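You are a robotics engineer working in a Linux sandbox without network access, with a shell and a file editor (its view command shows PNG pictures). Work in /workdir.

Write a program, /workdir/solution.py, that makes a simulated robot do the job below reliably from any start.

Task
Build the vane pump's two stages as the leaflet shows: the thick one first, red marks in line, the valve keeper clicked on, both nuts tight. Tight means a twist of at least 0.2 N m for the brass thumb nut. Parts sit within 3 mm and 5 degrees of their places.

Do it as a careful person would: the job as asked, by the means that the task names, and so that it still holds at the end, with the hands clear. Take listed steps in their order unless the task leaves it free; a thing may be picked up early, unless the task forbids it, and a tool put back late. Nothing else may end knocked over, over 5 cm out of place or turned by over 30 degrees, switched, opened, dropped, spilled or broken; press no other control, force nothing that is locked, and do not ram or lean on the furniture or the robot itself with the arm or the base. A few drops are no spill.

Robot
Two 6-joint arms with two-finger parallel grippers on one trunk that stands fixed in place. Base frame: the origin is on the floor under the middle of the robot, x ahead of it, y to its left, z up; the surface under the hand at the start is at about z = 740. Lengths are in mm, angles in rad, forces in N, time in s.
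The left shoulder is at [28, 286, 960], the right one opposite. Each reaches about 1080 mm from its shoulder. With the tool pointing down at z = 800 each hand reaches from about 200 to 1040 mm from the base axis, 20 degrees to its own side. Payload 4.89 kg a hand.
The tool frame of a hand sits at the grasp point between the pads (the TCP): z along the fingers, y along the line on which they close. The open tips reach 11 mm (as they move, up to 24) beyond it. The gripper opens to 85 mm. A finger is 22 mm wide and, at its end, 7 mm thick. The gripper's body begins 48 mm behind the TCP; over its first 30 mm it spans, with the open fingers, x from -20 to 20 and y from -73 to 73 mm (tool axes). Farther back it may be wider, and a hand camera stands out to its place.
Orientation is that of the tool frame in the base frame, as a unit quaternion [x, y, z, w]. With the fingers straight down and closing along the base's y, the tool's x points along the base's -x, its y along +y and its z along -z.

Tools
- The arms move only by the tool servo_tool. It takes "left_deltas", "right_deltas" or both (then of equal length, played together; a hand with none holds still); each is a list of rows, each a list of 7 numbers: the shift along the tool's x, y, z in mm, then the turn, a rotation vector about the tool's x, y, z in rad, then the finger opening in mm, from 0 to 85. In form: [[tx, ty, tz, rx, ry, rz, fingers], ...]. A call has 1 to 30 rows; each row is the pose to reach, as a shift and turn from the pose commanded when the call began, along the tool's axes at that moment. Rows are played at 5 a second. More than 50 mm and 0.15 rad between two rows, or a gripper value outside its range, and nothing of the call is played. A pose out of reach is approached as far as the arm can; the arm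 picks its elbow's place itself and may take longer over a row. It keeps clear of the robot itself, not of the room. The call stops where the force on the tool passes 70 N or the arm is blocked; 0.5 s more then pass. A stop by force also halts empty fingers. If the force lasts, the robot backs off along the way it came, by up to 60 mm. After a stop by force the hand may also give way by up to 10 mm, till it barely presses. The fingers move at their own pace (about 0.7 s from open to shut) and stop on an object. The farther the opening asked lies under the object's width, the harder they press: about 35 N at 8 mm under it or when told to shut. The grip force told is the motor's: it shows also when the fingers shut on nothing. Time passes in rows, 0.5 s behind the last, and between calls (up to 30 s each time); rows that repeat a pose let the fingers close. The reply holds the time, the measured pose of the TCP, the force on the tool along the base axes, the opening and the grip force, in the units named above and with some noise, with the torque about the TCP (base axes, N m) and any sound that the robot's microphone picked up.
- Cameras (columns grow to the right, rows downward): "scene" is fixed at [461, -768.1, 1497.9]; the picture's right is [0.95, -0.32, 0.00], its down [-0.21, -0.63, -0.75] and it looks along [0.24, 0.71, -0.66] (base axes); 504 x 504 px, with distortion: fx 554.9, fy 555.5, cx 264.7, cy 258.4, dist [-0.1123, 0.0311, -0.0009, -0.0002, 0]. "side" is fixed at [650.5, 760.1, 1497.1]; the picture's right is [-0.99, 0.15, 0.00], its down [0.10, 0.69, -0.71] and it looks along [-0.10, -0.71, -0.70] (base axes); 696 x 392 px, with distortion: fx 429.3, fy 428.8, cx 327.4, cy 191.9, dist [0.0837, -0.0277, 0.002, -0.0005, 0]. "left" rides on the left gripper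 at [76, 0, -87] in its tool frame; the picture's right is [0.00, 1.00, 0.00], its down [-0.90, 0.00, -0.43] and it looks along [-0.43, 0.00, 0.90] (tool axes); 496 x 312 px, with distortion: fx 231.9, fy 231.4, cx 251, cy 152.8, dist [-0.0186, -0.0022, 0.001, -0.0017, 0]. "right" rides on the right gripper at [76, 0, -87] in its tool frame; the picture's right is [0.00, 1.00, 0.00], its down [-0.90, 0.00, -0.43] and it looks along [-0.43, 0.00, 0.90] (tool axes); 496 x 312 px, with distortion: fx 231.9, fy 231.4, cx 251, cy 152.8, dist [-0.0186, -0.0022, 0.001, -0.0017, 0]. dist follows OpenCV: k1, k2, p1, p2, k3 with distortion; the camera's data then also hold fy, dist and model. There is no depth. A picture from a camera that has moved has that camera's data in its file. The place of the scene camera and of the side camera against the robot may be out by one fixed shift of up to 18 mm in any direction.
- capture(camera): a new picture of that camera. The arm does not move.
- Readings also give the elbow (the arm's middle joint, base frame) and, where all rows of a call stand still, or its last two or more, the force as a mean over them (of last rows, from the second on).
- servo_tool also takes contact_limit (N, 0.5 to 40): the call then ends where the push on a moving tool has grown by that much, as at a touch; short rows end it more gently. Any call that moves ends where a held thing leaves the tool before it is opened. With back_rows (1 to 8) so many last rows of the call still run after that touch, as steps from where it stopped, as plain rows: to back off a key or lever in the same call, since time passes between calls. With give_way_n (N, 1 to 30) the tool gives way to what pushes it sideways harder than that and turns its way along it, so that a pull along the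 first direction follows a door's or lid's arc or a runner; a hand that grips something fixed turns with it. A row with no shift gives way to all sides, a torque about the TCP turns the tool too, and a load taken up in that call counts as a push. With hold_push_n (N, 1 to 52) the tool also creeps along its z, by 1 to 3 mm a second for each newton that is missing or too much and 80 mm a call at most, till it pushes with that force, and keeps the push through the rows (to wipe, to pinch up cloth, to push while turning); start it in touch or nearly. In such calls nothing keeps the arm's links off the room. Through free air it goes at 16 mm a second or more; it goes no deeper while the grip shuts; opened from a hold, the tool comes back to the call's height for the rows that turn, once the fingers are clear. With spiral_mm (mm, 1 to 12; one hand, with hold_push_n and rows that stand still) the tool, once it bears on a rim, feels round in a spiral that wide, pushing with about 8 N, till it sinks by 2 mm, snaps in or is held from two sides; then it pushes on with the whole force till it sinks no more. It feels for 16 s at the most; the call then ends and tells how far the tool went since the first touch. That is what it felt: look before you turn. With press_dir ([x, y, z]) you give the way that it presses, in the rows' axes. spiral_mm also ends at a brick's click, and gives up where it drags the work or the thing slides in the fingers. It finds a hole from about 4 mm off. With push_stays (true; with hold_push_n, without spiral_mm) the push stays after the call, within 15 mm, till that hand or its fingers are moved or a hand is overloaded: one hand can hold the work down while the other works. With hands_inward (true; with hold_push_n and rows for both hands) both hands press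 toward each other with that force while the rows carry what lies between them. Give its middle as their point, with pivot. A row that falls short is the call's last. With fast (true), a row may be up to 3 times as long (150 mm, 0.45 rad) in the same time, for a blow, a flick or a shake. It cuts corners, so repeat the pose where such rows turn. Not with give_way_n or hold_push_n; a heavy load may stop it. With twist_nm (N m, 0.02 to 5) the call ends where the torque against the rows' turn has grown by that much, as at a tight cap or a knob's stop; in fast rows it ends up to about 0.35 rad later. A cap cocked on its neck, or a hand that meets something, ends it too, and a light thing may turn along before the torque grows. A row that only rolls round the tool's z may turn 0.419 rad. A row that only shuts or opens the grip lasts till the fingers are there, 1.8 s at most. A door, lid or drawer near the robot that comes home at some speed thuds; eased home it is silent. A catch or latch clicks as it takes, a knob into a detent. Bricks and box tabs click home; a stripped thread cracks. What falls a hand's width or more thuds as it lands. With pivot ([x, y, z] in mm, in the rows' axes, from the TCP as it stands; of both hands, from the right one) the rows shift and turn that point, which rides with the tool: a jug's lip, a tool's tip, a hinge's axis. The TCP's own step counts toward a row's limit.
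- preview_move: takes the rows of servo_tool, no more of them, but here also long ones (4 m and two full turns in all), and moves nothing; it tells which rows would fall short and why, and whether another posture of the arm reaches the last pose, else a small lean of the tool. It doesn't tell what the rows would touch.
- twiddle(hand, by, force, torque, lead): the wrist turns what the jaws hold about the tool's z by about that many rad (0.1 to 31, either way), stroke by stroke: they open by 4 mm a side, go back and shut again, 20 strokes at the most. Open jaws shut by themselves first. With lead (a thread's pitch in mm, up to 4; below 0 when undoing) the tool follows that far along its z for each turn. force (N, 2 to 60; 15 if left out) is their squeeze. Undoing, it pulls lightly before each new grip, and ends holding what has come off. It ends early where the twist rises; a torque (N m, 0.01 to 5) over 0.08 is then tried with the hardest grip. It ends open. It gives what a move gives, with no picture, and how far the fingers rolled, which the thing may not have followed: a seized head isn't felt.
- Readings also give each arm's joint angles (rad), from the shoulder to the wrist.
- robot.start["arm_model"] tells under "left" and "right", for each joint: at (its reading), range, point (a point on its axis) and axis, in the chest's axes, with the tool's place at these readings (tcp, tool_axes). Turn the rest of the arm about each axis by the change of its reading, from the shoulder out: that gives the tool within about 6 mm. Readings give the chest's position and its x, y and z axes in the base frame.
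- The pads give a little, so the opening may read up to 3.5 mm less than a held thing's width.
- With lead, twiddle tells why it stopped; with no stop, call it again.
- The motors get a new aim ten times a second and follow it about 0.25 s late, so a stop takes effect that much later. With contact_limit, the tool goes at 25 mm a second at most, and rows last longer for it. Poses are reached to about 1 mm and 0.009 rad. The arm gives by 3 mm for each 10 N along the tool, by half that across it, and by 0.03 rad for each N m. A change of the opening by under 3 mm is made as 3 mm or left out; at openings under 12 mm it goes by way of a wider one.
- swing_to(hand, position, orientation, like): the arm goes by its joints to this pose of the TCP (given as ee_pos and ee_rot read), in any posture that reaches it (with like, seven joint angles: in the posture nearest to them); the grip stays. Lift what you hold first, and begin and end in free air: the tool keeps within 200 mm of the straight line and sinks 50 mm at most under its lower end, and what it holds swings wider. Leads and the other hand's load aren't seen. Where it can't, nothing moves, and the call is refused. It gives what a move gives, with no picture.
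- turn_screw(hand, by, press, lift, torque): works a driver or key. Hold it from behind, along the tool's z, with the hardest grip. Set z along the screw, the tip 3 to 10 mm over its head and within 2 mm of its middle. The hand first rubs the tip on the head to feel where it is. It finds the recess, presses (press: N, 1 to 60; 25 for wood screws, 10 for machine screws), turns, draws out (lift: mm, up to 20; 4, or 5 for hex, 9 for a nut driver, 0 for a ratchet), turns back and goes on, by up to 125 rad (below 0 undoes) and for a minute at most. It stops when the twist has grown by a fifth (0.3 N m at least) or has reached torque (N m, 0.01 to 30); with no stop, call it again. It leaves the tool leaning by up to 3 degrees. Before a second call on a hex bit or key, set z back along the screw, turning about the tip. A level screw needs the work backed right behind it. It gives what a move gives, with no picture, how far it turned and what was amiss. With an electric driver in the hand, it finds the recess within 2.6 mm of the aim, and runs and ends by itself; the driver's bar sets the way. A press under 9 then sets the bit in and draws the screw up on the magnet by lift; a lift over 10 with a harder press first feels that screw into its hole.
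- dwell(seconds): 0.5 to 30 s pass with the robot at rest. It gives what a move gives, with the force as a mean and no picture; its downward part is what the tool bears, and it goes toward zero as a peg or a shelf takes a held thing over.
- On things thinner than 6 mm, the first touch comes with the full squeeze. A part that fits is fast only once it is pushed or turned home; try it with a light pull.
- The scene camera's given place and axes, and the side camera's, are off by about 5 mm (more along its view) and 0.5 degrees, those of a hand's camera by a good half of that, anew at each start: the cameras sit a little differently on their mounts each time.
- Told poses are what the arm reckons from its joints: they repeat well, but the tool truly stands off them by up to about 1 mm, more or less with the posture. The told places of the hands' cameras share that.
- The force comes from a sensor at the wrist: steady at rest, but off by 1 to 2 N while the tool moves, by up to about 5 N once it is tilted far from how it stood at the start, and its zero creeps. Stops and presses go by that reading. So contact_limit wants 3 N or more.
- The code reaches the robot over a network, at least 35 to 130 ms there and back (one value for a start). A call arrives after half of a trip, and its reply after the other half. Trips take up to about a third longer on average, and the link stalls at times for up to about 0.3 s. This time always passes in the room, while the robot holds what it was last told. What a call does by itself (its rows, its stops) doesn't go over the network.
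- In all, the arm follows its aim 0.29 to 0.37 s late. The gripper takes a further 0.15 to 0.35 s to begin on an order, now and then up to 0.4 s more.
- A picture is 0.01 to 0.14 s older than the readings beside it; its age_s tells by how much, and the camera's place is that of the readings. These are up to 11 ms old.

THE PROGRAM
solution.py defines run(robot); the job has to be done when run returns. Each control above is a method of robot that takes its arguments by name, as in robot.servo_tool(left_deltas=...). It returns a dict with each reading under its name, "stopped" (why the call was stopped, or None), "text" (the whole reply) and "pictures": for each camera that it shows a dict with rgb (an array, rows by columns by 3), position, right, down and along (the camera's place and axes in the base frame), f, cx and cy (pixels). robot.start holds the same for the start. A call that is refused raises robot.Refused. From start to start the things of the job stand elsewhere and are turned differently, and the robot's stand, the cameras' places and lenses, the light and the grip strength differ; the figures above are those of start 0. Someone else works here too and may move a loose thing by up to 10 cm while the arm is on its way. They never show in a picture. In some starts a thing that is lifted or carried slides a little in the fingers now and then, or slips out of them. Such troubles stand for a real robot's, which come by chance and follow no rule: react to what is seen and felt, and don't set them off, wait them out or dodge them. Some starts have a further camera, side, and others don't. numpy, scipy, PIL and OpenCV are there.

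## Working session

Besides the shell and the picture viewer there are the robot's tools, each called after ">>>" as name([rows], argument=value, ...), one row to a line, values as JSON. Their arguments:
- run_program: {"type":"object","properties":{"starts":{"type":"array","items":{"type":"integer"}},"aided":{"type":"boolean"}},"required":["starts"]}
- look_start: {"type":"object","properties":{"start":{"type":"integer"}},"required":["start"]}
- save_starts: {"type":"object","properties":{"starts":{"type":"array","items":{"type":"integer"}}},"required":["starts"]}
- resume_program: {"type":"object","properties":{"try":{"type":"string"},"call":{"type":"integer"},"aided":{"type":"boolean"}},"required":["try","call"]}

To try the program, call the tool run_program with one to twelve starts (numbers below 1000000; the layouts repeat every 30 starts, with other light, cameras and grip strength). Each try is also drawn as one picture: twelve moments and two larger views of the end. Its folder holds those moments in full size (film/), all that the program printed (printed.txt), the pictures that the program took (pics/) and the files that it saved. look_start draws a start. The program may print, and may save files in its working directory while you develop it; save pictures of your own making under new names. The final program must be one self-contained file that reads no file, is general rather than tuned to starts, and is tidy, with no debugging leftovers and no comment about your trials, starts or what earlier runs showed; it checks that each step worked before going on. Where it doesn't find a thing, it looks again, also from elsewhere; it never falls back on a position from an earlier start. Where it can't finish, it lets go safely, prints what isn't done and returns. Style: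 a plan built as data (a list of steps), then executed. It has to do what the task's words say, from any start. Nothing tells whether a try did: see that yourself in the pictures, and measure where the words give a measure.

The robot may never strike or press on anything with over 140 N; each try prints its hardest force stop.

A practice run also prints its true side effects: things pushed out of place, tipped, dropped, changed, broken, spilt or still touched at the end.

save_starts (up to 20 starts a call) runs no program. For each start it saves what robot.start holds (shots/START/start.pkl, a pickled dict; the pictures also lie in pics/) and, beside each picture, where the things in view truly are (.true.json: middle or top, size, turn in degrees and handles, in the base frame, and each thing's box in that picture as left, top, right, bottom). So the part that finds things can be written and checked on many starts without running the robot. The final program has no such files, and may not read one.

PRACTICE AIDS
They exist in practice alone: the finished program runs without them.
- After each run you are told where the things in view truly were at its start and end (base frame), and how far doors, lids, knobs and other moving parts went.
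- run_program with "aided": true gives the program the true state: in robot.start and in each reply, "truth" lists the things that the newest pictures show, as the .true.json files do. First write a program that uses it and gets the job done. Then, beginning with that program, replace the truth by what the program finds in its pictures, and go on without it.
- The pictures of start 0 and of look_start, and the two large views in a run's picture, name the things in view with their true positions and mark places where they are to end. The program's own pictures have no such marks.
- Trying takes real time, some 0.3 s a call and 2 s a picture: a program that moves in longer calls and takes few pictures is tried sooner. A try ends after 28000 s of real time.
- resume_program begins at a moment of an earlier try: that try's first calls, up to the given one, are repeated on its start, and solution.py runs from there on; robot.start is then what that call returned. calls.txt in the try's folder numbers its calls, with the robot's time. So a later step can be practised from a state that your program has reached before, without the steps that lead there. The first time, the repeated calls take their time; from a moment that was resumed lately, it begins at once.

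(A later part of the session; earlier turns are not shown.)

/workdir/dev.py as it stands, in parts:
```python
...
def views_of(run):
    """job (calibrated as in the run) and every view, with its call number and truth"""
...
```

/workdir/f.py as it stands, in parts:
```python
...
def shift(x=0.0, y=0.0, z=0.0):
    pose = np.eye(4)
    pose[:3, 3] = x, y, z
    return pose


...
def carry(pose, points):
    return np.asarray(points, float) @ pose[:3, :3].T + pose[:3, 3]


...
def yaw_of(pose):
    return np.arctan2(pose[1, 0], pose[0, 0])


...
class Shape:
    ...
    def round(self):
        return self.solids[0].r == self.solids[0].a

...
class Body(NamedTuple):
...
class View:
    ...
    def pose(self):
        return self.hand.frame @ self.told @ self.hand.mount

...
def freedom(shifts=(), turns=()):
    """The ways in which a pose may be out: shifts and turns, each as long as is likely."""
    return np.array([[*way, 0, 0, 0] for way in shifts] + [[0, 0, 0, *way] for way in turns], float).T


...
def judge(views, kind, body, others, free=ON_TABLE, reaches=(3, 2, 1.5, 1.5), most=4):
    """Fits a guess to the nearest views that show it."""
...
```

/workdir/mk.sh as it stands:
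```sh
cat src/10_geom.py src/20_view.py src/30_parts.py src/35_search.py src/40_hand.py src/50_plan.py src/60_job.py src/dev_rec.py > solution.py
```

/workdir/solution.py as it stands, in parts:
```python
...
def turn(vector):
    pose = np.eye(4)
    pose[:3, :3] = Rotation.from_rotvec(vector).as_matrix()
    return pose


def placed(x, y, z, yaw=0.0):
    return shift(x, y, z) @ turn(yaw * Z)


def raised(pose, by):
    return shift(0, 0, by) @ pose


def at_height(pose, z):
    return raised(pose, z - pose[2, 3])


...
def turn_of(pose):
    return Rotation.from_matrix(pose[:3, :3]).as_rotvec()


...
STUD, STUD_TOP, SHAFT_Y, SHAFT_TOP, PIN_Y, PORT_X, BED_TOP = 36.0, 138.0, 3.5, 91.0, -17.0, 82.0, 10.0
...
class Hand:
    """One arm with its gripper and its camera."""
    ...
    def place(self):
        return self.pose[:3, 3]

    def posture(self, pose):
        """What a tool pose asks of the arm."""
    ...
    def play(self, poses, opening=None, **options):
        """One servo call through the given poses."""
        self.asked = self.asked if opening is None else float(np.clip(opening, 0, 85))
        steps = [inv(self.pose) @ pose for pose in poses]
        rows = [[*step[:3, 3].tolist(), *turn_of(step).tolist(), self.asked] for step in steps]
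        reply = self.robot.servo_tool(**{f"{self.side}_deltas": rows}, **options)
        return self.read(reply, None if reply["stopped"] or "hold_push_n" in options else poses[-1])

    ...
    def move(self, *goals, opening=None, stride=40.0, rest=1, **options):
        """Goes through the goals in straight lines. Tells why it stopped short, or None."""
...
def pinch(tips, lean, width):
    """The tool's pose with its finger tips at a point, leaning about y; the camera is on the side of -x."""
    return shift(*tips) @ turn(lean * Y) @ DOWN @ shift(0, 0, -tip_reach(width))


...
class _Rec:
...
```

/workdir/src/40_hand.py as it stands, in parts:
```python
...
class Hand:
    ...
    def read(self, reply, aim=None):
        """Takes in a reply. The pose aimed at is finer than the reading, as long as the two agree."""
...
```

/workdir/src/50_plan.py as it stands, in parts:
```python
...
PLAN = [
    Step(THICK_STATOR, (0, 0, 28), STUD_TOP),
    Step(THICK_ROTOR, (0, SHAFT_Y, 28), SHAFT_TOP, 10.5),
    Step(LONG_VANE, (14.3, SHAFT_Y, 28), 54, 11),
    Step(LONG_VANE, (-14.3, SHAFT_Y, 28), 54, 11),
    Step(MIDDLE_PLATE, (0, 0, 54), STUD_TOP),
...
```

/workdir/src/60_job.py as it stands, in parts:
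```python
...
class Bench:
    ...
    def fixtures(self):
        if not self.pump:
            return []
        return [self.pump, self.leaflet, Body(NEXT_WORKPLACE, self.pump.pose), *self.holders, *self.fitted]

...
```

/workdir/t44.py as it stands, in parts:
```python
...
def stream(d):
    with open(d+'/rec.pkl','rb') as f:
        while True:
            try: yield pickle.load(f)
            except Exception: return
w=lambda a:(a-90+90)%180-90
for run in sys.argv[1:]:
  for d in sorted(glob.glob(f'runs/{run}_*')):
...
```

```bash
cd /workdir; cat > t45.py <<'E'
# each vane insertion: force and true pose at release, and the true pose after it
import sys,glob,pickle,numpy as np
from t44 import stream,w
from scipy.spatial.transform import Rotation as Rt
rows=[]
for run in '017 018 019 022 023'.split():
  for d in sorted(glob.glob(f'runs/{run}_*')):
    R=[(n,kw,{k:v for k,v in r.items() if k!='pictures'}) for n,kw,r in stream(d) if n!='note']
    for i,(n,kw,r) in enumerate(R):
        if n!='servo_tool' or i<3: continue
        side='left' if 'left_deltas' in kw else 'right'; rw=np.array(kw[side+'_deltas']); p=R[i-1][2]
        if len(rw)==3 and abs(rw[:,:6]).max()<1e-6 and 11<rw[0,6]<14.5 and p[side+'_grip_width']<6:
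            P=np.array(p[side+'_ee_pos']); 
            if P[2]<810: continue
            def near(T,zs): 
                c=[t for t in T or [] if ' vane' in t['name'] and np.hypot(t['centre'][0]-P[0],t['centre'][1]-P[1])<6 and zs[0]<t['centre'][2]-P[2]<zs[1]]
                return c[0] if c else None
            a=near(p.get('truth'),(-45,-20)); b=None
            for q in R[i+1:i+8]:
                if q[0]=='capture' and near(q[2].get('truth'),(-56,-30)): b=near(q[2]['truth'],(-56,-30)); T=q[2]['truth']; break
            if not a or not b: continue
            ro=min((t for t in T if 'rotor' in t['name']),key=lambda t:np.linalg.norm(np.subtract(t['centre'],b['centre'])))
            f=np.array(p[side+'_ft_force'])-np.array(r[side+'_ft_force'])
            sp=any('spiral_mm' in q[1] for q in R[i-3:i])
            rows.append((abs(w(b['yaw'])),d[5:],b['name'][0],'held',w(a['yaw']),'tilt',a['tilt']%180,'after',w(b['yaw']),'rotor',w(ro['yaw']),'r',abs(a['centre'][1]-ro['centre'][1]),abs(b['centre'][1]-ro['centre'][1]),'df',f.round(1).tolist(),'SP' if sp else ''))
rows.sort(key=lambda r:-r[0])
for r in rows[:26]+rows[-12:]: print(*r[1:])
for name,sel in (('spiral',[r for r in rows if r[-1]]),('none',[r for r in rows if not r[-1]]),('long',[r for r in rows if r[2]=='l']),('short',[r for r in rows if r[2]=='s'])): print(name,len(sel),np.sqrt(np.mean([r[0]**2 for r in sel])).round(2))
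F=np.array([r[-2] for r in rows]); y=np.array([r[0] for r in rows])
for lo,hi in ((0,.5),(.5,1),(1,2),(2,20)): m=(abs(F[:,0])>=lo)&(abs(F[:,0])<hi); print('fx',lo,m.sum(),np.sqrt((y[m]**2).mean()).round(2))
E
python t45.py
```

```text
Traceback (most recent call last):
  File "/workdir/t45.py", line 12, in <module>
    if len(rw)==3 and abs(rw[:,:6]).max()<1e-6 and 11<rw[0,6]<14.5 and p[side+'_grip_width']<6:
                                                                       ~^^^^^^^^^^^^^^^^^^^^
KeyError: 'right_grip_width'
```

```bash
cd /workdir; python - <<'E'
s=open('t44.py').read().replace("for run in sys.argv[1:]:","for run in sys.argv[1:] if __name__=='__main__' else []:"); open('t44.py','w').write(s)
s=open('t45.py').read().replace("p=R[i-1][2]\n","p=dict(next(q[2] for q in R[i-1::-1] if side+'_ee_pos' in q[2]),truth=R[i-1][2].get('truth'))\n"); open('t45.py','w').write(s)
E
python t45.py
```

```text
017_start2 l held 0.0 tilt 1 after 6.0 rotor 2.0 r 15.0 15.0 df [0.8, -0.1, 1.2] SP
019_start19 s held 0.0 tilt 1 after -5.0 rotor -1.0 r 16.0 15.0 df [0.0, -0.1, -0.3] 
017_start0 s held 0.0 tilt 2 after 4.0 rotor 1.0 r 14.0 15.0 df [0.1, 0.0, -0.1] 
018_start11 l held -1.0 tilt 1 after 4.0 rotor 2.0 r 16.0 16.0 df [-0.1, -1.4, 0.2] SP
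018_start3 s held 0.0 tilt 1 after -4.0 rotor -5.0 r 16.0 16.0 df [-0.5, 0.8, -1.2] SP
019_start19 l held 0.0 tilt 0 after -4.0 rotor -2.0 r 14.0 14.0 df [0.6, 0.3, 0.7] SP
022_start24 l held 0.0 tilt 1 after 4.0 rotor 2.0 r 14.0 15.0 df [0.5, 0.4, 1.2] SP
023_start2 s held 0.0 tilt 1 after -4.0 rotor -1.0 r 14.0 14.0 df [-0.1, -0.1, -0.2] 
023_start25 l held 0.0 tilt 1 after -4.0 rotor -1.0 r 15.0 14.0 df [0.1, 0.3, -0.2] 
017_start2 s held 0.0 tilt 2 after 3.0 rotor 0.0 r 14.0 14.0 df [0.0, -0.1, -0.4] 
018_start12 l held 0.0 tilt 0 after -3.0 rotor 0.0 r 15.0 15.0 df [-0.4, 0.5, 0.1] 
018_start12 s held 0.0 tilt 2 after -3.0 rotor -1.0 r 15.0 15.0 df [-0.2, 0.1, 0.7] SP
022_start24 s held 0.0 tilt 1 after -3.0 rotor 0.0 r 15.0 14.0 df [-0.2, 0.2, 0.5] 
017_start1 l held 0.0 tilt 1 after -2.0 rotor 0.0 r 14.0 14.0 df [-0.3, 0.3, 0.2] 
017_start1 s held 0.0 tilt 0 after 2.0 rotor -1.0 r 14.0 14.0 df [0.2, -0.1, 1.0] SP
018_start11 l held 0.0 tilt 1 after -2.0 rotor -1.0 r 16.0 16.0 df [-0.3, 0.3, 0.0] 
018_start12 l held 0.0 tilt 0 after -2.0 rotor 0.0 r 14.0 14.0 df [0.2, 2.4, 0.8] 
018_start3 l held 0.0 tilt 2 after 2.0 rotor 0.0 r 15.0 14.0 df [0.2, 0.0, -0.1] 
018_start4 l held 0.0 tilt 1 after -2.0 rotor 0.0 r 16.0 14.0 df [-0.2, 2.3, 0.3] 
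018_start5 l held 0.0 tilt 1 after -2.0 rotor -1.0 r 15.0 14.0 df [-0.1, 0.4, -0.2] 
018_start8 s held 0.0 tilt 2 after 2.0 rotor 0.0 r 14.0 15.0 df [-0.3, -0.1, -0.3] 
018_start9 s held 0.0 tilt 0 after 2.0 rotor 0.0 r 14.0 14.0 df [-0.2, 0.0, 0.0] 
019_start4 l held 0.0 tilt 1 after -2.0 rotor 0.0 r 15.0 14.0 df [-0.6, 2.6, 0.5] 
019_start5 s held 0.0 tilt 2 after -2.0 rotor 0.0 r 13.0 15.0 df [-0.1, 2.8, 0.4] 
022_start23 s held 0.0 tilt 1 after -2.0 rotor 0.0 r 15.0 15.0 df [-0.2, 0.1, 0.7] SP
022_start25 l held 0.0 tilt 1 after -2.0 rotor -1.0 r 14.0 14.0 df [0.5, -0.1, 0.2] 
023_start15 l held 0.0 tilt 0 after 0.0 rotor 0.0 r 15.0 14.0 df [-0.1, -0.1, 0.2] 
023_start15 l held 0.0 tilt 1 after 0.0 rotor 0.0 r 14.0 14.0 df [0.1, 0.3, 0.1] 
023_start2 l held 0.0 tilt 1 after 0.0 rotor 0.0 r 14.0 14.0 df [-0.2, -0.2, 0.0] 
023_start2 l held 0.0 tilt 0 after 0.0 rotor 0.0 r 14.0 14.0 df [-0.2, -0.5, -0.1] 
023_start25 l held 0.0 tilt 1 after 0.0 rotor -1.0 r 15.0 15.0 df [-0.1, 0.2, -0.3] 
023_start25 s held 0.0 tilt 1 after 0.0 rotor -1.0 r 15.0 15.0 df [-0.2, -0.2, -0.5] 
023_start29 l held 0.0 tilt 0 after 0.0 rotor 0.0 r 15.0 15.0 df [-0.1, 0.2, 0.2] 
023_start29 s held 0.0 tilt 1 after 0.0 rotor 0.0 r 15.0 15.0 df [0.1, -0.1, -0.2] 
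023_start29 s held 0.0 tilt 179 after 0.0 rotor 1.0 r 15.0 15.0 df [0.2, 0.2, -0.1] 
023_start3 l held 0.0 tilt 1 after 0.0 rotor 0.0 r 14.0 16.0 df [-0.2, 2.7, 0.8] 
023_start3 s held 0.0 tilt 0 after 0.0 rotor 0.0 r 16.0 15.0 df [0.0, 0.1, -0.1] 
023_start3 s held 0.0 tilt 0 after 0.0 rotor 0.0 r 14.0 14.0 df [0.3, 0.7, 0.5] SP
spiral 21 2.42
none 69 1.52
long 50 1.77
short 40 1.77
fx 0 78 1.54
fx 0.5 11 2.97
fx 1 1 1.0
fx 2 0 nan/workdir/t45.py:30: RuntimeWarning: Mean of empty slice.
  for lo,hi in ((0,.5),(.5,1),(1,2),(2,20)): m=(abs(F[:,0])>=lo)&(abs(F[:,0])<hi); print('fx',lo,m.sum(),np.sqrt((y[m]**2).mean()).round(2))
numpy/_core/_methods.py:144: RuntimeWarning: invalid value encountered in scalar divide
  ret = ret.dtype.type(ret / rcount)
```

```bash
cd /workdir; grep -E "^===== (end plate|middle plate)" runs/028_start42/log.txt runs/028_start47/log.txt runs/028_start46/log.txt; sh mk.sh; cat > t46.py <<'E'
# yaw of vanes and rotor as the seat views show it, against the truth
import sys, glob, numpy as np, solution as S
from dev import *
w=lambda a:(a+90)%180-90
E=[]
for d in sorted(sum((glob.glob(f'runs/{r}_*') for r in sys.argv[1:]),[])):
    job,V=views_of(d[5:]); note=None; G=[]
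    for v in V:
        if v.note: note=v.note; G.append((note,[]))
        if note: G[-1][1].append(v)
    for note,vs in G:
        if note['label']!='placed' or 'vane' not in note['name']: continue
        k=[k for k in S.KINDS if k.name==note['name']][0]; vs=vs[:2]; long='long' in k.name
        job.fitted=[S.Body(st.kind.shape,job.pump.pose@S.shift(*st.seat)) for st in S.PLAN[:2 if long else 7]]
        T=vs[0].truth; mid=S.carry(note['pose'],k.shape.middle)
        t=[t for t in T if k.name in t['name'] and np.linalg.norm(t['centre']-mid)<3]
        if not t: continue
        ro=job.fitted[-1]; tr=min((t for t in T if 'rotor' in t['name']),key=lambda t:np.linalg.norm(t['centre']-ro.middle))
        fr=S.freedom((S.X,S.Y,S.Z),(0.07*S.Z,))
        a=S.judge(vs,k,S.Body(k.shape,note['pose']),job.fixtures,fr); b=S.judge(vs,S.THICK_ROTOR if long else S.THIN_ROTOR,ro,job.fixtures[:-1],fr)
        E.append((w(t[0]['yaw']-90),w(np.degrees(S.yaw_of(a.body.pose))-90),w(tr['yaw']-90),w(np.degrees(S.yaw_of(b.body.pose))-90)))
E=np.array(E); print(len(E),'vane err',(E[:,1]-E[:,0]).mean().round(2),(E[:,1]-E[:,0]).std().round(2),'rotor err',(E[:,3]-E[:,2]).mean().round(2),(E[:,3]-E[:,2]).std().round(2)); print(E[abs(E[:,:2]).max(1)>=2.5].round(1).tolist())
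E
python t46.py 022 023 019
```

```text
runs/028_start42/log.txt:===== middle plate call 159
runs/028_start42/log.txt:===== end plate call 299
runs/028_start47/log.txt:===== middle plate call 173
runs/028_start47/log.txt:===== end plate call 383
runs/028_start46/log.txt:===== middle plate call 157
runs/028_start46/log.txt:===== end plate call 292
53 vane err 0.21 1.79 rotor err -0.01 0.4
[[-1.0, -3.4, 0.0, -0.2], [-4.0, -4.5, -2.0, -2.1], [-5.0, -1.2, -1.0, -1.0], [1.0, 2.7, 0.0, 0.1], [4.0, 2.4, 2.0, 2.3], [-3.0, -0.3, 0.0, 0.4], [-1.0, -2.9, 0.0, -0.5], [0.0, 2.5, 0.0, 0.7], [-4.0, -2.1, -1.0, -0.3], [-4.0, -1.7, -1.0, -1.2], [1.0, -3.8, 0.0, 0.1], [1.0, 2.9, 0.0, 0.5]]
```

```bash
cd /workdir; cat > src/x_rock.py <<'E'


def run(robot):
    robot = _Rec(robot)
    pump = placed(*PUMP_AT, 740, -np.pi / 2)
    hands = [Hand(robot, s) for s in ("left", "right")]
    hand = min(hands, key=lambda h: norm(h.place[:2] - pump[:2, 3]))
    def state():
        T = robot.capture(camera=hand.side)["truth"]
        return [(t["name"][:7], t["centre"][:2], (t["yaw"]) % 180 - 90) for t in T if abs(t["centre"][2] - 740 - (TOP - 9 - 4 * (TOP < 60))) < 2]
    goal = min((pump @ shift(0, SHAFT_Y - 0.3, 0) @ turn(s * Z) @ pinch((TOP - 0.4) * Z, 0, 13) for s in (0, np.pi)), key=lambda p: abs(hand.posture(p).roll))
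    up = raised(goal, 150 - TOP)
    hand.move(at_height(hand.pose, up[2, 3] + 20), up, opening=13, rest=3)
    print(hand.side, state())
    for push, rolls in TRIALS:
        hand.move(raised(goal, 92 - TOP + 6), stride=15, rest=2)
        hand.move(raised(goal, -2), stride=4, contact_limit=4)
        print("down", (hand.place - goal[:3, 3]).round(1), hand.force, hand.opening)
        base = hand.pose
        poses = [base] * 3
        for roll in rolls:
            poses += [base @ turn(roll * Z)] * 4
        hand.play(poses, hold_push_n=push)
        print(push, rolls, (hand.place - goal[:3, 3]).round(1), hand.force, hand.reply[hand.side + "_moment"], round(np.degrees(turn_of(inv(goal) @ hand.pose)[2]), 1), hand.reply["stopped"])
        hand.move(raised(hand.pose, 92 - TOP + 6), up, stride=15)
        print("  ", state())


E
sh mk.sh; cat src/x_rock.py >> solution.py; echo 'PUMP_AT, TOP, TRIALS = (570, 70), 82, [(6, (0.1, 0)), (6, (0.1,)), (6, (0.1,)), (6, (-0.1,)), (6, (-0.1,)), (6, (-0.1,)), (6, (0.1,))]' >> solution.py
```

```text
(no output)
```

>>> resume_program(try="028_start42", call=299, aided=true)

```text
start 42: the program ran to its end; ended at 674 s after 37 calls; force stops 0; side effects: none; picture: runs/029_start42/film.png
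truly, at the start (base frame, mm): thick stator middle [667.0, 241.0, 753.0], turned -56.0 degrees; thick rotor middle [526.0, 247.0, 753.0], turned 100.0 degrees; long vane middle [431.0, -131.0, 761.0], turned -93.0 degrees; long vane middle [429.0, -171.0, 761.0], turned -93.0 degrees; thin stator middle [405.0, 418.0, 749.0], turned 76.0 degrees; thin rotor middle [424.0, 167.0, 749.0], turned -84.0 degrees; short vane middle [554.0, -40.0, 759.0], turned -128.0 degrees; short vane middle [489.0, -267.0, 749.0], turned -96.0 degrees; black middle plate middle [434.0, 260.0, 745.0], turned -16.0 degrees; silver end plate middle [596.0, 371.0, 755.0], turned -164.0 degrees; exhaust valve middle [444.0, 66.0, 745.0], turned -51.0 degrees; inlet strainer middle [557.0, -330.0, 755.0], turned -14.0 degrees; blue oil baffle middle [541.0, -236.0, 756.0], turned -94.0 degrees; spacer sleeve middle [366.0, 146.0, 753.0], turned -119.0 degrees; spacer sleeve middle [492.0, -102.0, 753.0], turned -57.0 degrees; valve keeper middle [345.0, -40.0, 746.0], turned 137.0 degrees
truly, at the end (base frame, mm): thick stator middle [571.0, 70.0, 781.0], turned -90.0 degrees; thick rotor middle [574.0, 70.0, 781.0], turned -90.0 degrees; long vane middle [574.0, 86.0, 781.0], turned 90.0 degrees; long vane middle [574.0, 55.0, 781.0], turned 90.0 degrees; thin stator middle [570.0, 69.0, 813.0], turned -90.0 degrees; thin rotor middle [573.0, 70.0, 813.0], turned 90.0 degrees; short vane middle [573.0, 85.0, 813.0], turned 90.0 degrees; short vane middle [573.0, 54.0, 813.0], turned 83.0 degrees; black middle plate middle [570.0, 69.0, 799.0], turned -91.0 degrees; silver end plate middle [596.0, 371.0, 755.0], turned -164.0 degrees; exhaust valve middle [444.0, 66.0, 745.0], turned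 -51.0 degrees; inlet strainer middle [557.0, -330.0, 755.0], turned -14.0 degrees; blue oil baffle middle [541.0, -236.0, 756.0], turned -94.0 degrees; spacer sleeve middle [366.0, 146.0, 753.0], turned -119.0 degrees; spacer sleeve middle [492.0, -102.0, 753.0], turned -57.0 degrees; valve keeper middle [345.0, -40.0, 746.0], turned 137.0 degrees
right [('thin st', [570.0, 69.0], 0.0), ('thin ro', [573.0, 70.0], 0.0), ('short v', [573.0, 85.0], 0.0), ('short v', [573.0, 54.0], -7.0)]
down [ 0.  0. -2.] [-0.3  0.   2.3] 13.3
6 (0.1, 0) [-0.3  1.1 -0.6] [-0.1   2.13  5.72] [-0.04, 0.03, -0.01] -0.2 None
   [('thin st', [570.0, 69.0], 0.0), ('thin ro', [573.0, 70.0], 0.0), ('short v', [573.0, 85.0], 0.0), ('short v', [573.0, 54.0], -7.0)]
down [-0.2 -1.  -0.5] [-0.5  0.2  0.8] 13.3
6 (0.1,) [ 0.2 -1.2 -0.5] [-0.56 -0.71  6.44] [-0.04, 0.01, 0.08] 5.7 None
   [('thin st', [570.0, 69.0], 0.0), ('thin ro', [573.0, 70.0], 0.0), ('short v', [573.0, 85.0], 0.0), ('short v', [573.0, 54.0], -7.0)]
down [ 0.  0. -2.] [ 0.2 -0.4  3.1] 13.3
6 (0.1,) [ 0.3  0.7 -0.6] [0.32 1.71 6.08] [-0.02, 0.01, 0.04] 5.4 None
   [('thin st', [570.0, 69.0], 0.0), ('thin ro', [573.0, 70.0], 0.0), ('short v', [573.0, 85.0], 0.0), ('short v', [573.0, 54.0], -7.0)]
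down [ 0.   0.  -0.6] [-0.1  0.2  0.8] 13.3
6 (-0.1,) [-0.1  0.7 -0.6] [-1.78 -0.35  6.45] [-0.07, 0.05, -0.04] -6.0 None
   [('thin st', [570.0, 69.0], 0.0), ('thin ro', [573.0, 70.0], 0.0), ('short v', [573.0, 85.0], 0.0), ('short v', [573.0, 54.0], -7.0)]
down [ 0.8  0.3 -0.5] [-0.1 -0.2  0.1] 13.3
6 (-0.1,) [ 1.4  1.  -0.6] [0.07 1.19 6.06] [-0.04, 0.01, -0.02] -5.2 None
   [('thin st', [570.0, 69.0], 0.0), ('thin ro', [573.0, 70.0], 0.0), ('short v', [573.0, 85.0], 0.0), ('short v', [573.0, 54.0], -7.0)]
down [-0.4  0.  -0.4] [-0.6  0.5  0.7] 13.3
6 (-0.1,) [ 0.1 -0.1 -0.5] [-0.72 -0.36  6.39] [-0.08, 0.0, 0.0] -5.4 None
   [('thin st', [570.0, 69.0], 0.0), ('thin ro', [573.0, 70.0], 0.0), ('short v', [573.0, 85.0], 0.0), ('short v', [573.0, 54.0], -7.0)]
down [ 0.   0.4 -0.6] [-0.3 -0.1  0.3] 13.3
6 (0.1,) [-0.1  0.5 -0.7] [-1.44 -1.05  6.36] [-0.06, -0.02, 0.09] 5.7 None
   [('thin st', [570.0, 69.0], 0.0), ('thin ro', [573.0, 70.0], 0.0), ('short v', [573.0, 85.0], 0.0), ('short v', [573.0, 54.0], -7.0)]
```

```bash
cd /workdir; ls; wc -l src/*; cat mk.sh final.sh; cat src/10_geom.py src/20_view.py
```

```text
calib.pkl
dev.py
f.py
film.py
final.sh
fl.sh
hist.py
lib.py
log.txt
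m1.py
m2.py
m3.py
m4.py
mk.sh
mkd.sh
mkset.py
mot.py
o1.txt
o2.txt
old
pics
rt.py
runs
scene3.pkl
sets
shots
sm.sh
solution.py
src
st.py
start0
t1.py
t10.py
t11.py
t12.py
t13.py
t14.py
t15.py
t16.py
t17.py
t18.py
t19.py
t2.py
t20.py
t21.py
t22.py
t23.py
t24.py
t25.py
t26.py
t27.py
t28.py
t29.py
t3.py
t30.py
t31.py
t32.py
t33.py
t34.py
t35.py
t36.py
t37.py
t38.py
t39.py
t4.py
t40.py
t41.py
t42.py
t43.py
t44.py
t45.py
t46.py
t5.py
t6.py
t7.py
t8.py
t9.py
v
  313 src/10_geom.py
  194 src/20_view.py
  101 src/30_parts.py
  213 src/35_search.py
  110 src/40_hand.py
   54 src/50_plan.py
  668 src/60_job.py
   74 src/dev_drill.py
   92 src/dev_rec.py
  122 src/x_exp1.py
   28 src/x_rock.py
   24 src/x_run.py
 1993 total
cat src/10_geom.py src/20_view.py src/30_parts.py src/35_search.py src/40_hand.py src/50_plan.py src/60_job.py src/dev_rec.py > solution.py
# the program without its logging
cat src/10_geom.py src/20_view.py src/30_parts.py src/35_search.py src/40_hand.py src/50_plan.py src/60_job.py | grep -v -E '^\s*(log|self\.robot\.note)\(' > ${1:-solution.py}
import itertools
from contextlib import suppress
from dataclasses import dataclass
from functools import cache, cached_property
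from typing import NamedTuple

import cv2
import numpy as np
from numpy.linalg import inv, norm
from scipy import ndimage
from scipy.spatial.transform import Rotation

TABLE = 740.0
X, Y, Z = np.eye(3)


# ---------------------------------------------------------------- poses (4 x 4 matrices)

def shift(x=0.0, y=0.0, z=0.0):
    pose = np.eye(4)
    pose[:3, 3] = x, y, z
    return pose


def turn(vector):
    pose = np.eye(4)
    pose[:3, :3] = Rotation.from_rotvec(vector).as_matrix()
    return pose


def placed(x, y, z, yaw=0.0):
    return shift(x, y, z) @ turn(yaw * Z)


def raised(pose, by):
    return shift(0, 0, by) @ pose


def at_height(pose, z):
    return raised(pose, z - pose[2, 3])


def facing(x, z):
    """The turned pose with these axes."""
    pose = np.eye(4)
    pose[:3, :3] = np.c_[x, np.cross(z, x), z]
    return pose


def apart(first, second):
    """Distance and angle between two poses."""
    return norm(first[:3, 3] - second[:3, 3]), norm(turn_of(inv(first) @ second))


def carry(pose, points):
    return np.asarray(points, float) @ pose[:3, :3].T + pose[:3, 3]


def nudged(pose, twist, about):
    """The pose, turned about a point and shifted, both along the base axes."""
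    return shift(*(about + twist[:3])) @ turn(twist[3:]) @ shift(*-about) @ pose


def plumb(pose):
    """The pose, turned by the shortest way so that its z points straight down."""
    tipping = unit(np.cross(pose[:3, 2], -Z)) * np.arccos(np.clip(-pose[2, 2], -1, 1))
    return nudged(pose, np.r_[0, 0, 0, tipping], pose[:3, 3])


def turn_of(pose):
    return Rotation.from_matrix(pose[:3, :3]).as_rotvec()


def yaw_of(pose):
    return np.arctan2(pose[1, 0], pose[0, 0])


def wrap(angle):
    return (angle + np.pi) % (2 * np.pi) - np.pi


def unit(vector):
    return vector / (norm(vector, axis=-1, keepdims=True) + 1e-9)


DOWN = turn(np.pi * Y)


# ---------------------------------------------------------------- shapes

class Solid(NamedTuple):
    """A prism along z: a rectangle of half sizes a, b whose corners have the radius r."""
    a: float
    b: float
    r: float
    z0: float
    z1: float
    x: float = 0.0
    y: float = 0.0

    def across(self, points):
        """Signed distance from the outline, seen along z."""
        u = abs(points[..., 0] - self.x) - self.a + self.r
        v = abs(points[..., 1] - self.y) - self.b + self.r
        return np.hypot(u.clip(0), v.clip(0)) + np.maximum(u, v).clip(None, 0) - self.r

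    def distance(self, points):
        across, along = self.across(points), np.maximum(self.z0 - points[..., 2], points[..., 2] - self.z1)
        return np.hypot(across.clip(0), along.clip(0)) + np.maximum(across, along).clip(None, 0)

    def farthest(self, direction):
        return (self.x, self.y) + np.sign(direction) * (self.a - self.r, self.b - self.r) + self.r * direction

    def corners(self):
        return np.array(list(itertools.product(
            (self.x - self.a, self.x + self.a), (self.y - self.b, self.y + self.b), (self.z0, self.z1))))

    def hides(self, points, eye):
        way = eye - points + 1e-9
        low, high = self.corners()[[0, -1]]
        first, second = (low + 0.05 - points) / way, (high - 0.05 - points) / way
        enter = np.minimum(first, second).max(1).clip(0)
        leave = np.maximum(first, second).min(1).clip(None, 1)
        along = np.linspace(enter, leave, 7)[..., None]
        return (enter < leave) & (self.across(points + along * way).min(0) < -0.1)


def disc(r, z0, z1, x=0.0, y=0.0):
    return Solid(r, r, r, z0, z1, x, y)


def block(x0, x1, y0, y1, z0, z1):
    return Solid(abs(x1 - x0) / 2, abs(y1 - y0) / 2, 0.3, z0, z1, (x0 + x1) / 2, (y0 + y1) / 2)


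@cache
def outline(solid):
    """Evenly spaced points of a solid's outline, and the outward directions there."""
    angles = (np.arange(200) + 0.5) * np.pi / 100
    path = solid.farthest(np.c_[np.cos(angles), np.sin(angles)])
    path = np.vstack([path, path[:1]])
    length = np.r_[0, norm(np.diff(path, axis=0), axis=1).cumsum()]
    count = 4 * round(np.sqrt(length[-1]) * 1.1)
    at = (np.arange(count) + 0.5) * length[-1] / count
    points = np.c_[np.interp(at, length, path[:, 0]), np.interp(at, length, path[:, 1])]
    outward = np.c_[[solid.across(points + step) - solid.across(points - step) for step in 0.05 * np.eye(2)]].T
    return points, unit(outward)


@cache
def wall(solid):
    """Points on a solid's wall."""
    rim = outline(solid)[0]
    return np.vstack([np.c_[rim, np.full(len(rim), z)] for z in np.linspace(solid.z0, solid.z1, int((solid.z1 - solid.z0) / 15) + 2)])


@dataclass(frozen=True)
class Shape:
    """Solids, and holes or prints of which only the rims are seen."""
    solids: tuple
    holes: tuple = ()
    notches: tuple = ()

    @cached_property
    def height(self):
        return max(solid.z1 for solid in self.solids)

    @cached_property
    def middle(self):
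        return np.array([0, 0, self.solids[0].z1 / 2])

    @cached_property
    def round(self):
        return self.solids[0].r == self.solids[0].a

    @cached_property
    def radius(self):
        return max(np.hypot(abs(s.x) + s.a - s.r, abs(s.y) + s.b - s.r) + s.r for s in self.solids)

    @cached_property
    def skin(self):
        return np.vstack([wall(solid) for solid in self.solids])

    @cached_property
    def rims(self):
        """Each rim's solid, points, outward directions and whether a wall stands under it."""
        rims = []
        for solid in self.solids + self.holes + self.notches:
            points, outward = outline(solid)
            keep = np.ones(len(points), bool)
            if solid in self.notches:
                keep = self.solids[0].across(points) < -0.7
            elif solid in self.solids:
                for notch in self.notches:
                    keep &= notch.across(points) > 0.7
            rims.append((solid, points[keep], outward[keep], solid in self.solids))
        return rims

    def on_top(self, points):
        """Which of the points, seen along z, lie on the first solid's top face."""
        first = self.solids[0]
        taken = [solid.across(points) < 0 for solid in self.solids + self.holes + self.notches
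                 if solid != first and solid.z1 >= first.z1]
        return (first.across(points) < 0) & ~np.any(taken, axis=0)

    @cached_property
    def face(self):
        """Points on that top face, away from its rims."""
        first = self.solids[0]
        grid = np.dstack(np.meshgrid(*(np.linspace(-half, half, 9) * 0.85 for half in (first.a, first.b))))
        grid = (grid + (first.x, first.y))[self.on_top(grid + (first.x, first.y))]
        return np.c_[grid, np.full(len(grid), first.z1)]

    def edges(self, eye):
        """Points and directions of the edges that an eye at this place sees."""
        points, along = [], []
        for solid, rim, outward, walled in self.rims:
            sight = eye[:2] - rim
            breadth = (sight * outward).sum(1) * (solid.z1 - solid.z0) * walled
            broad = breadth > 1.8 * norm(eye - (solid.x, solid.y, solid.z1))
            for z, facing in ((solid.z1, eye[2] > solid.z1), (solid.z0, eye[2] < solid.z0)):
                keep = broad | facing
                points.append(np.c_[rim, np.full(len(rim), z)][keep])
                along.append(np.c_[-outward[:, 1], outward[:, 0], np.zeros(len(rim))][keep])
            if broad.any():
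                count = max(2, round(np.sqrt(solid.z1 - solid.z0) * 1.5))
                heights = solid.z0 + (np.arange(count) + 0.5) / count * (solid.z1 - solid.z0)
                for side in (1, -1):
                    flank = np.array([solid.x, solid.y])
                    for _ in range(3):
                        flank = solid.farthest(unit(flank - eye[:2])[::-1] * (side, -side))
                    points.append(np.c_[np.tile(flank, (count, 1)), heights])
                    along.append(np.tile(Z, (count, 1)))
        points, along = np.vstack(points), np.vstack(along)
        seen = ~self.hides(points, eye)
        return points[seen], along[seen]

    def stripes(self, eye):
        """Points on the round walls that face an eye, and the way that the shading runs there."""
        points = np.vstack([np.c_[rim, np.full(len(rim), z)][(unit(eye[:2] - rim) * outward).sum(1) > 0.5]
                            for solid, rim, outward, walled in self.rims if walled
                            for z in np.linspace(solid.z0, solid.z1, int((solid.z1 - solid.z0) / 5) + 2)[1:-1]])
        return points, np.tile(Z, (len(points), 1))

    def hides(self, points, eye):
        return np.any([solid.hides(points, eye) for solid in self.solids], axis=0)


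class Body(NamedTuple):
    shape: Shape
    pose: np.ndarray

    @property
    def middle(self):
        return carry(self.pose, self.shape.middle)

    @property
    def skin(self):
        return carry(self.pose, self.shape.skin)

    @property
    def face(self):
        """Points of the first solid that show its colour from above: on its top, or half way along if it lies on its side."""
        first = self.shape.solids[0]
        return carry(self.pose, self.shape.face - (first.z1 - first.z0) * (1 - np.round(self.pose[2, 2])) / 2 * Z)

    @property
    def deck(self):
        """The height of the first solid's top, on which other things may come to lie."""
        return self.pose[2, 3] + self.shape.solids[0].z1

    def beside(self, point):
        """How far a point lies outside that solid's outline."""
        return self.shape.solids[0].across(carry(inv(self.pose), point))

    def hides(self, points, eye):
        back = inv(self.pose)
        return self.shape.hides(carry(back, points), carry(back, eye))

    def distance(self, points, far=40.0):
        """Signed distance of the nearest of the points, up to far."""
        points, skin = carry(inv(self.pose), points), self.shape.skin
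        points = points[((points > skin.min(0) - far) & (points < skin.max(0) + far)).all(1)]
        return min(solid.distance(points).min(initial=far) for solid in self.shape.solids) if len(points) else far

    def gap(self, others, far=40.0):
        """The least room between this body and the others, up to far."""
        skin, least = self.skin, far
        for other in others:
            if norm(skin - other.pose[:3, 3], axis=1).min() < np.hypot(other.shape.radius, other.shape.height) + far:
                least = min(least, other.distance(skin, far), self.distance(other.skin, far))
        return least


def tip_reach(opening):
    """How far the finger tips reach beyond the TCP; they swing on an arc."""
    return np.sqrt(57.15 ** 2 - (opening / 2 - 5.1) ** 2) - 32.2


@cache
def jaws(opening):
    """Pads, fingers, links and palm in the tool frame."""
    tip, half = tip_reach(opening), opening / 2
    fingers = (block(-wide, wide, side * half, side * (half + thick), back, front) for side in (1, -1)
               for wide, thick, back, front in ((11, 7, tip - 12, tip), (11, 14, tip - 42, tip - 12), (14, 32, -48, tip - 42)))
    return Shape((*fingers, block(-15.5, 15.5, -73, 73, -62, -48)))


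@cache
def gripper(opening):
    """The jaws with the hand's body, its camera and the wrist."""
    return Shape((*jaws(opening).solids, block(-20, 20, -73, 73, -78, -62), Solid(38, 60, 36, -170, -78),
                  block(45, 100, -24, 24, -125, -70), disc(60, -300, -170)))


# ---------------------------------------------------------------- pictures

class View:
    """A hand camera's picture with the hand's state when it was taken."""

    def __init__(self, hand, picture):
        self.hand, self.rgb = hand, picture["rgb"]
        self.told = shift(*picture["position"])
        self.told[:3, :3] = Rotation.from_matrix(np.c_[picture["right"], picture["down"], picture["along"]]).as_matrix()
        self.opening = round(hand.opening)
        self.focal = np.array([picture["f"], picture.get("fy", picture["f"])])
        self.centre = np.array([picture["cx"], picture["cy"]])
        self.dist = np.array(picture.get("dist", [0.0] * 5), float)

    @property
    def pose(self):
        return self.hand.frame @ self.told @ self.hand.mount

    @property
    def tool(self):
        return self.hand.frame @ self.told @ inv(CAMERA)

    @property
    def eye(self):
        return self.pose[:3, 3]

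    def project(self, points):
        local = carry(inv(self.pose), points)
        depth = local[..., 2].clip(1)
        x, y = (local[..., 0] / depth).clip(-2, 2), (local[..., 1] / depth).clip(-2, 2)
        k1, k2, p1, p2, k3 = self.dist
        r = x * x + y * y
        scale = 1 + r * (k1 + r * (k2 + r * k3))
        bent = np.stack([x * scale + 2 * p1 * x * y + p2 * (r + 2 * x * x),
                         y * scale + 2 * p2 * x * y + p1 * (r + 2 * y * y)], -1)
        return bent * self.focal + self.centre

    def inside(self, pixels):
        return ((pixels > 3) & (pixels < np.array(self.rgb.shape[1::-1]) - 4)).all(-1)

    def sees(self, points, others=()):
        seen = self.inside(self.project(points)) & ~Body(jaws(self.opening), self.tool).hides(points, self.eye)
        for body in others:
            seen &= ~body.hides(points + Z, self.eye)
        return seen

    @cached_property
    def smooth(self):
        return cv2.GaussianBlur(self.rgb.astype(np.float32), (0, 0), 0.6)

    @cached_property
    def faint(self):
        """For each pixel, the slope of brightness that grain and soft shadows reach."""
        grey = self.smooth.mean(2)
        grain = np.median(abs(cv2.Sobel(grey, -1, 1, 0, scale=1 / 8)))
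        return 2.0 * grain + 0.02 * cv2.GaussianBlur(grey, (0, 0), 2)

    @cached_property
    def grain_of_edges(self):
        """For each pixel, a vector of length 0 to 1 at twice the angle of the edge there."""
        gx, gy = (cv2.Sobel(self.smooth, -1, *order, scale=1 / 8) for order in ((1, 0), (0, 1)))
        xx, yy, xy = (gx * gx).mean(2), (gy * gy).mean(2), (gx * gy).mean(2)
        power = xx + yy
        strongest = cv2.dilate(power, np.ones((5, 5), np.uint8))
        return np.dstack([yy - xx, -2 * xy]) / (0.7 * power + 0.3 * strongest + self.faint ** 2)[..., None]

    @cached_property
    def open_sight(self):
        """For each pixel, 1 where the fingers leave the sight free."""
        free = np.pad(np.ones(np.array(self.rgb.shape[:2]) - 4, np.float32), 2)
        for solid in jaws(self.opening).solids:
            corners = self.project(carry(self.tool, solid.corners())).astype(np.int32)
            cv2.fillConvexPoly(free, cv2.convexHull(corners), 0)
        return cv2.erode(free, np.ones((9, 9), np.uint8), borderValue=1)

    @cached_property
    def tint(self):
        """For each pixel, its hue as a vector, and its brightness; both against the grey table."""
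        def against(grey):
            red, green, blue = np.moveaxis(self.smooth / grey, 2, 0)
            bright = (red + green + blue) / 3
            return np.dstack([np.dstack([red - (green + blue) / 2, 0.87 * (green - blue)]) / (bright + 0.15)[..., None], bright])

        grey = np.float32([128, 128, 128])
        for limit in (0.25, 0.12, 0.08):
            grey = np.median(self.smooth[(norm(against(grey)[..., :2], axis=2) < limit) & (self.open_sight > 0)], axis=0)
        return against(grey)

    def forget(self, earlier):
        """Blinds the view to the edges that an earlier one from the same place shows too."""
        table = [(self.eye[0] + ahead, self.eye[1] + aside, TABLE + 10) for ahead in (0, 100, 200) for aside in (-150, 0, 150)]
        mapping = cv2.findHomography(earlier.project(table), self.project(table))[0]
        before = cv2.warpPerspective(earlier.smooth, mapping, self.rgb.shape[1::-1], borderMode=cv2.BORDER_REPLICATE)
        now, before = (np.log(image + 12) for image in (self.smooth, before))
        before += cv2.GaussianBlur(now - before, (0, 0), 12)
        around = np.ones((3, 3), np.uint8)
        change = np.maximum(now - cv2.dilate(before, around), cv2.erode(before, around) - now).clip(0).max(2)
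        change = cv2.dilate(cv2.GaussianBlur(change, (0, 0), 1.2), np.ones((7, 7), np.uint8))
        self.grain_of_edges = self.grain_of_edges * (change / (np.median(change) + 0.01) - 1.5).clip(0, 1)[..., None]

    def overlook(self, bodies):
        """Blinds the view to the edges of known bodies."""
        keep = np.ones(self.rgb.shape[:2], np.uint8)
        for body in bodies:
            points, along = self.edges(body, [other for other in bodies if other is not body])
            strokes = self.project(points[:, None] + along[:, None] * [[-3], [3]])
            cv2.polylines(keep, list(np.int32(strokes * 8)), False, 0, 3, shift=3)
        self.grain_of_edges = self.grain_of_edges * keep[..., None]

    def edges(self, body, others=(), lines=Shape.edges):
        """The body's visible edge points in the base frame, and their directions."""
        points, along = lines(body.shape, carry(inv(body.pose), self.eye))
        points, along = carry(body.pose, points), along @ body.pose[:3, :3].T
        seen = self.sees(points, others)
        return points[seen], along[seen]

    def agreement(self, points, along):
        """How well the picture's edges run along the given ones, point by point."""
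        pixels = self.project(points)
        way = unit(self.project(points + 0.2 * along) - pixels)
        found = sample(self.grain_of_edges, pixels)
        return found[..., 0] * (way[..., 0] ** 2 - way[..., 1] ** 2) + found[..., 1] * 2 * way[..., 0] * way[..., 1]

    def nearest_edges(self, pixels, normals, reach):
        """Distance along each normal to the best edge within reach, and how distinct that is."""
        steps = np.arange(-reach - 1, reach + 1.01, 0.25)
        strip = sample(self.smooth, pixels[:, None] + steps[:, None] * normals[:, None], cv2.INTER_CUBIC)
        slope, steps = norm(strip[:, 4:] - strip[:, :-4], axis=2) / np.sqrt(3), steps[2:-2]
        before, at, after = slope[:, :-2], slope[:, 1:-1], slope[:, 2:]
        merit = at * ((at >= before) & (at >= after)) * np.exp(-(steps[1:-1] / reach) ** 2)
        best = np.arange(len(pixels)), merit.argmax(1)
        between = 0.5 * (before - after)[best] / np.minimum((before - 2 * at + after)[best], -1e-6)
        strength = at[best] ** 2 * (merit[best] > 0)
        return (steps[1:-1][best[1]] + 0.25 * between.clip(-1, 1),
                strength / (strength + 4 * sample(self.faint, pixels) ** 2 + 1e-6))


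def sample(image, pixels, method=cv2.INTER_LINEAR):
    flat = pixels.reshape(-1, 2).astype(np.float32)
    padded = np.pad(flat, ((0, 1024 - len(flat) % 1024), (0, 0))).reshape(-1, 1024, 2)
    values = cv2.remap(image, padded, None, method).reshape(-1, *image.shape[2:])
    return values[:len(flat)].reshape(pixels.shape[:-1] + image.shape[2:])


def match(views, body, others=()):
    """The share of the body's edges that the views bear out. On a round body that lies, the shading counts too."""
    found, shares = [], []
    for lines in (Shape.edges, Shape.stripes)[:1 + (body.shape.round and abs(body.pose[2, 2]) < 0.5)]:
        found += [point for view in views for point in view.agreement(*view.edges(body, others, lines))]
        shares.append(sum(found) / max(len(found), 12))
    return max(shares)


def freedom(shifts=(), turns=()):
    """The ways in which a pose may be out: shifts and turns, each as long as is likely."""
    return np.array([[*way, 0, 0, 0] for way in shifts] + [[0, 0, 0, *way] for way in turns], float).T


ON_TABLE = freedom((5 * X, 5 * Y, 0.3 * Z), (0.2 * Z,))
ANY_WAY = freedom((5 * X, 5 * Y, 5 * Z), (0.3 * X, 0.3 * Y, 0.3 * Z))
MOUNT_ERROR = np.array([3, 3, 3, 0.005, 0.005, 0.005])


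def refine(views, body, free=ON_TABLE, others=(), reaches=(4, 3, 2, 1.5, 1.5), calibrate=False):
    """Draws the body's edges onto those of the views. With calibrate, the camera's mount gives too."""
    count = free.shape[1]
    state = np.zeros(count + 6 * calibrate)
    hand, start, mount = views[0].hand, body, views[0].hand.mount
    for reach in reaches:
        slopes, misses, weights = [], [], []
        for view in views:
            points, along = view.edges(body, others)
            pixels = view.project(points)
            normals = unit(view.project(points + 0.2 * along) - pixels)[:, ::-1] * (1, -1)
            miss, weight = view.nearest_edges(pixels, normals, reach)
            pull = np.stack([((view.project(points + 0.1 * axis) - pixels) * normals).sum(1) for axis in (X, Y, Z)], 1) * 10
            slope = np.c_[pull, np.cross(points - body.middle, pull)] @ free
            if calibrate:
                axes = view.pose[:3, :3]
                slope = np.c_[slope, -np.c_[pull @ axes, np.cross(points - view.eye, pull) @ axes] * MOUNT_ERROR]
            slopes.append(slope), misses.append(miss), weights.append(weight)
        slope, miss, weight = np.vstack(slopes), np.concatenate(misses), np.concatenate(weights)
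        step = np.zeros_like(state)
        for scale in reach * np.array([1, 0.5, 0.3, 0.25]):
            trust = weight / (1 + ((miss - slope @ step) / scale) ** 2) / reach ** 2 * 4
            step = np.linalg.solve(slope.T * trust @ slope + np.eye(len(state)), slope.T @ (trust * miss) - state)
        state += step
        body = Body(body.shape, nudged(start.pose, free @ state[:count], start.middle))
        if calibrate:
            hand.mount = mount @ nudged(np.eye(4), state[count:] * MOUNT_ERROR, np.zeros(3))
    return body
```

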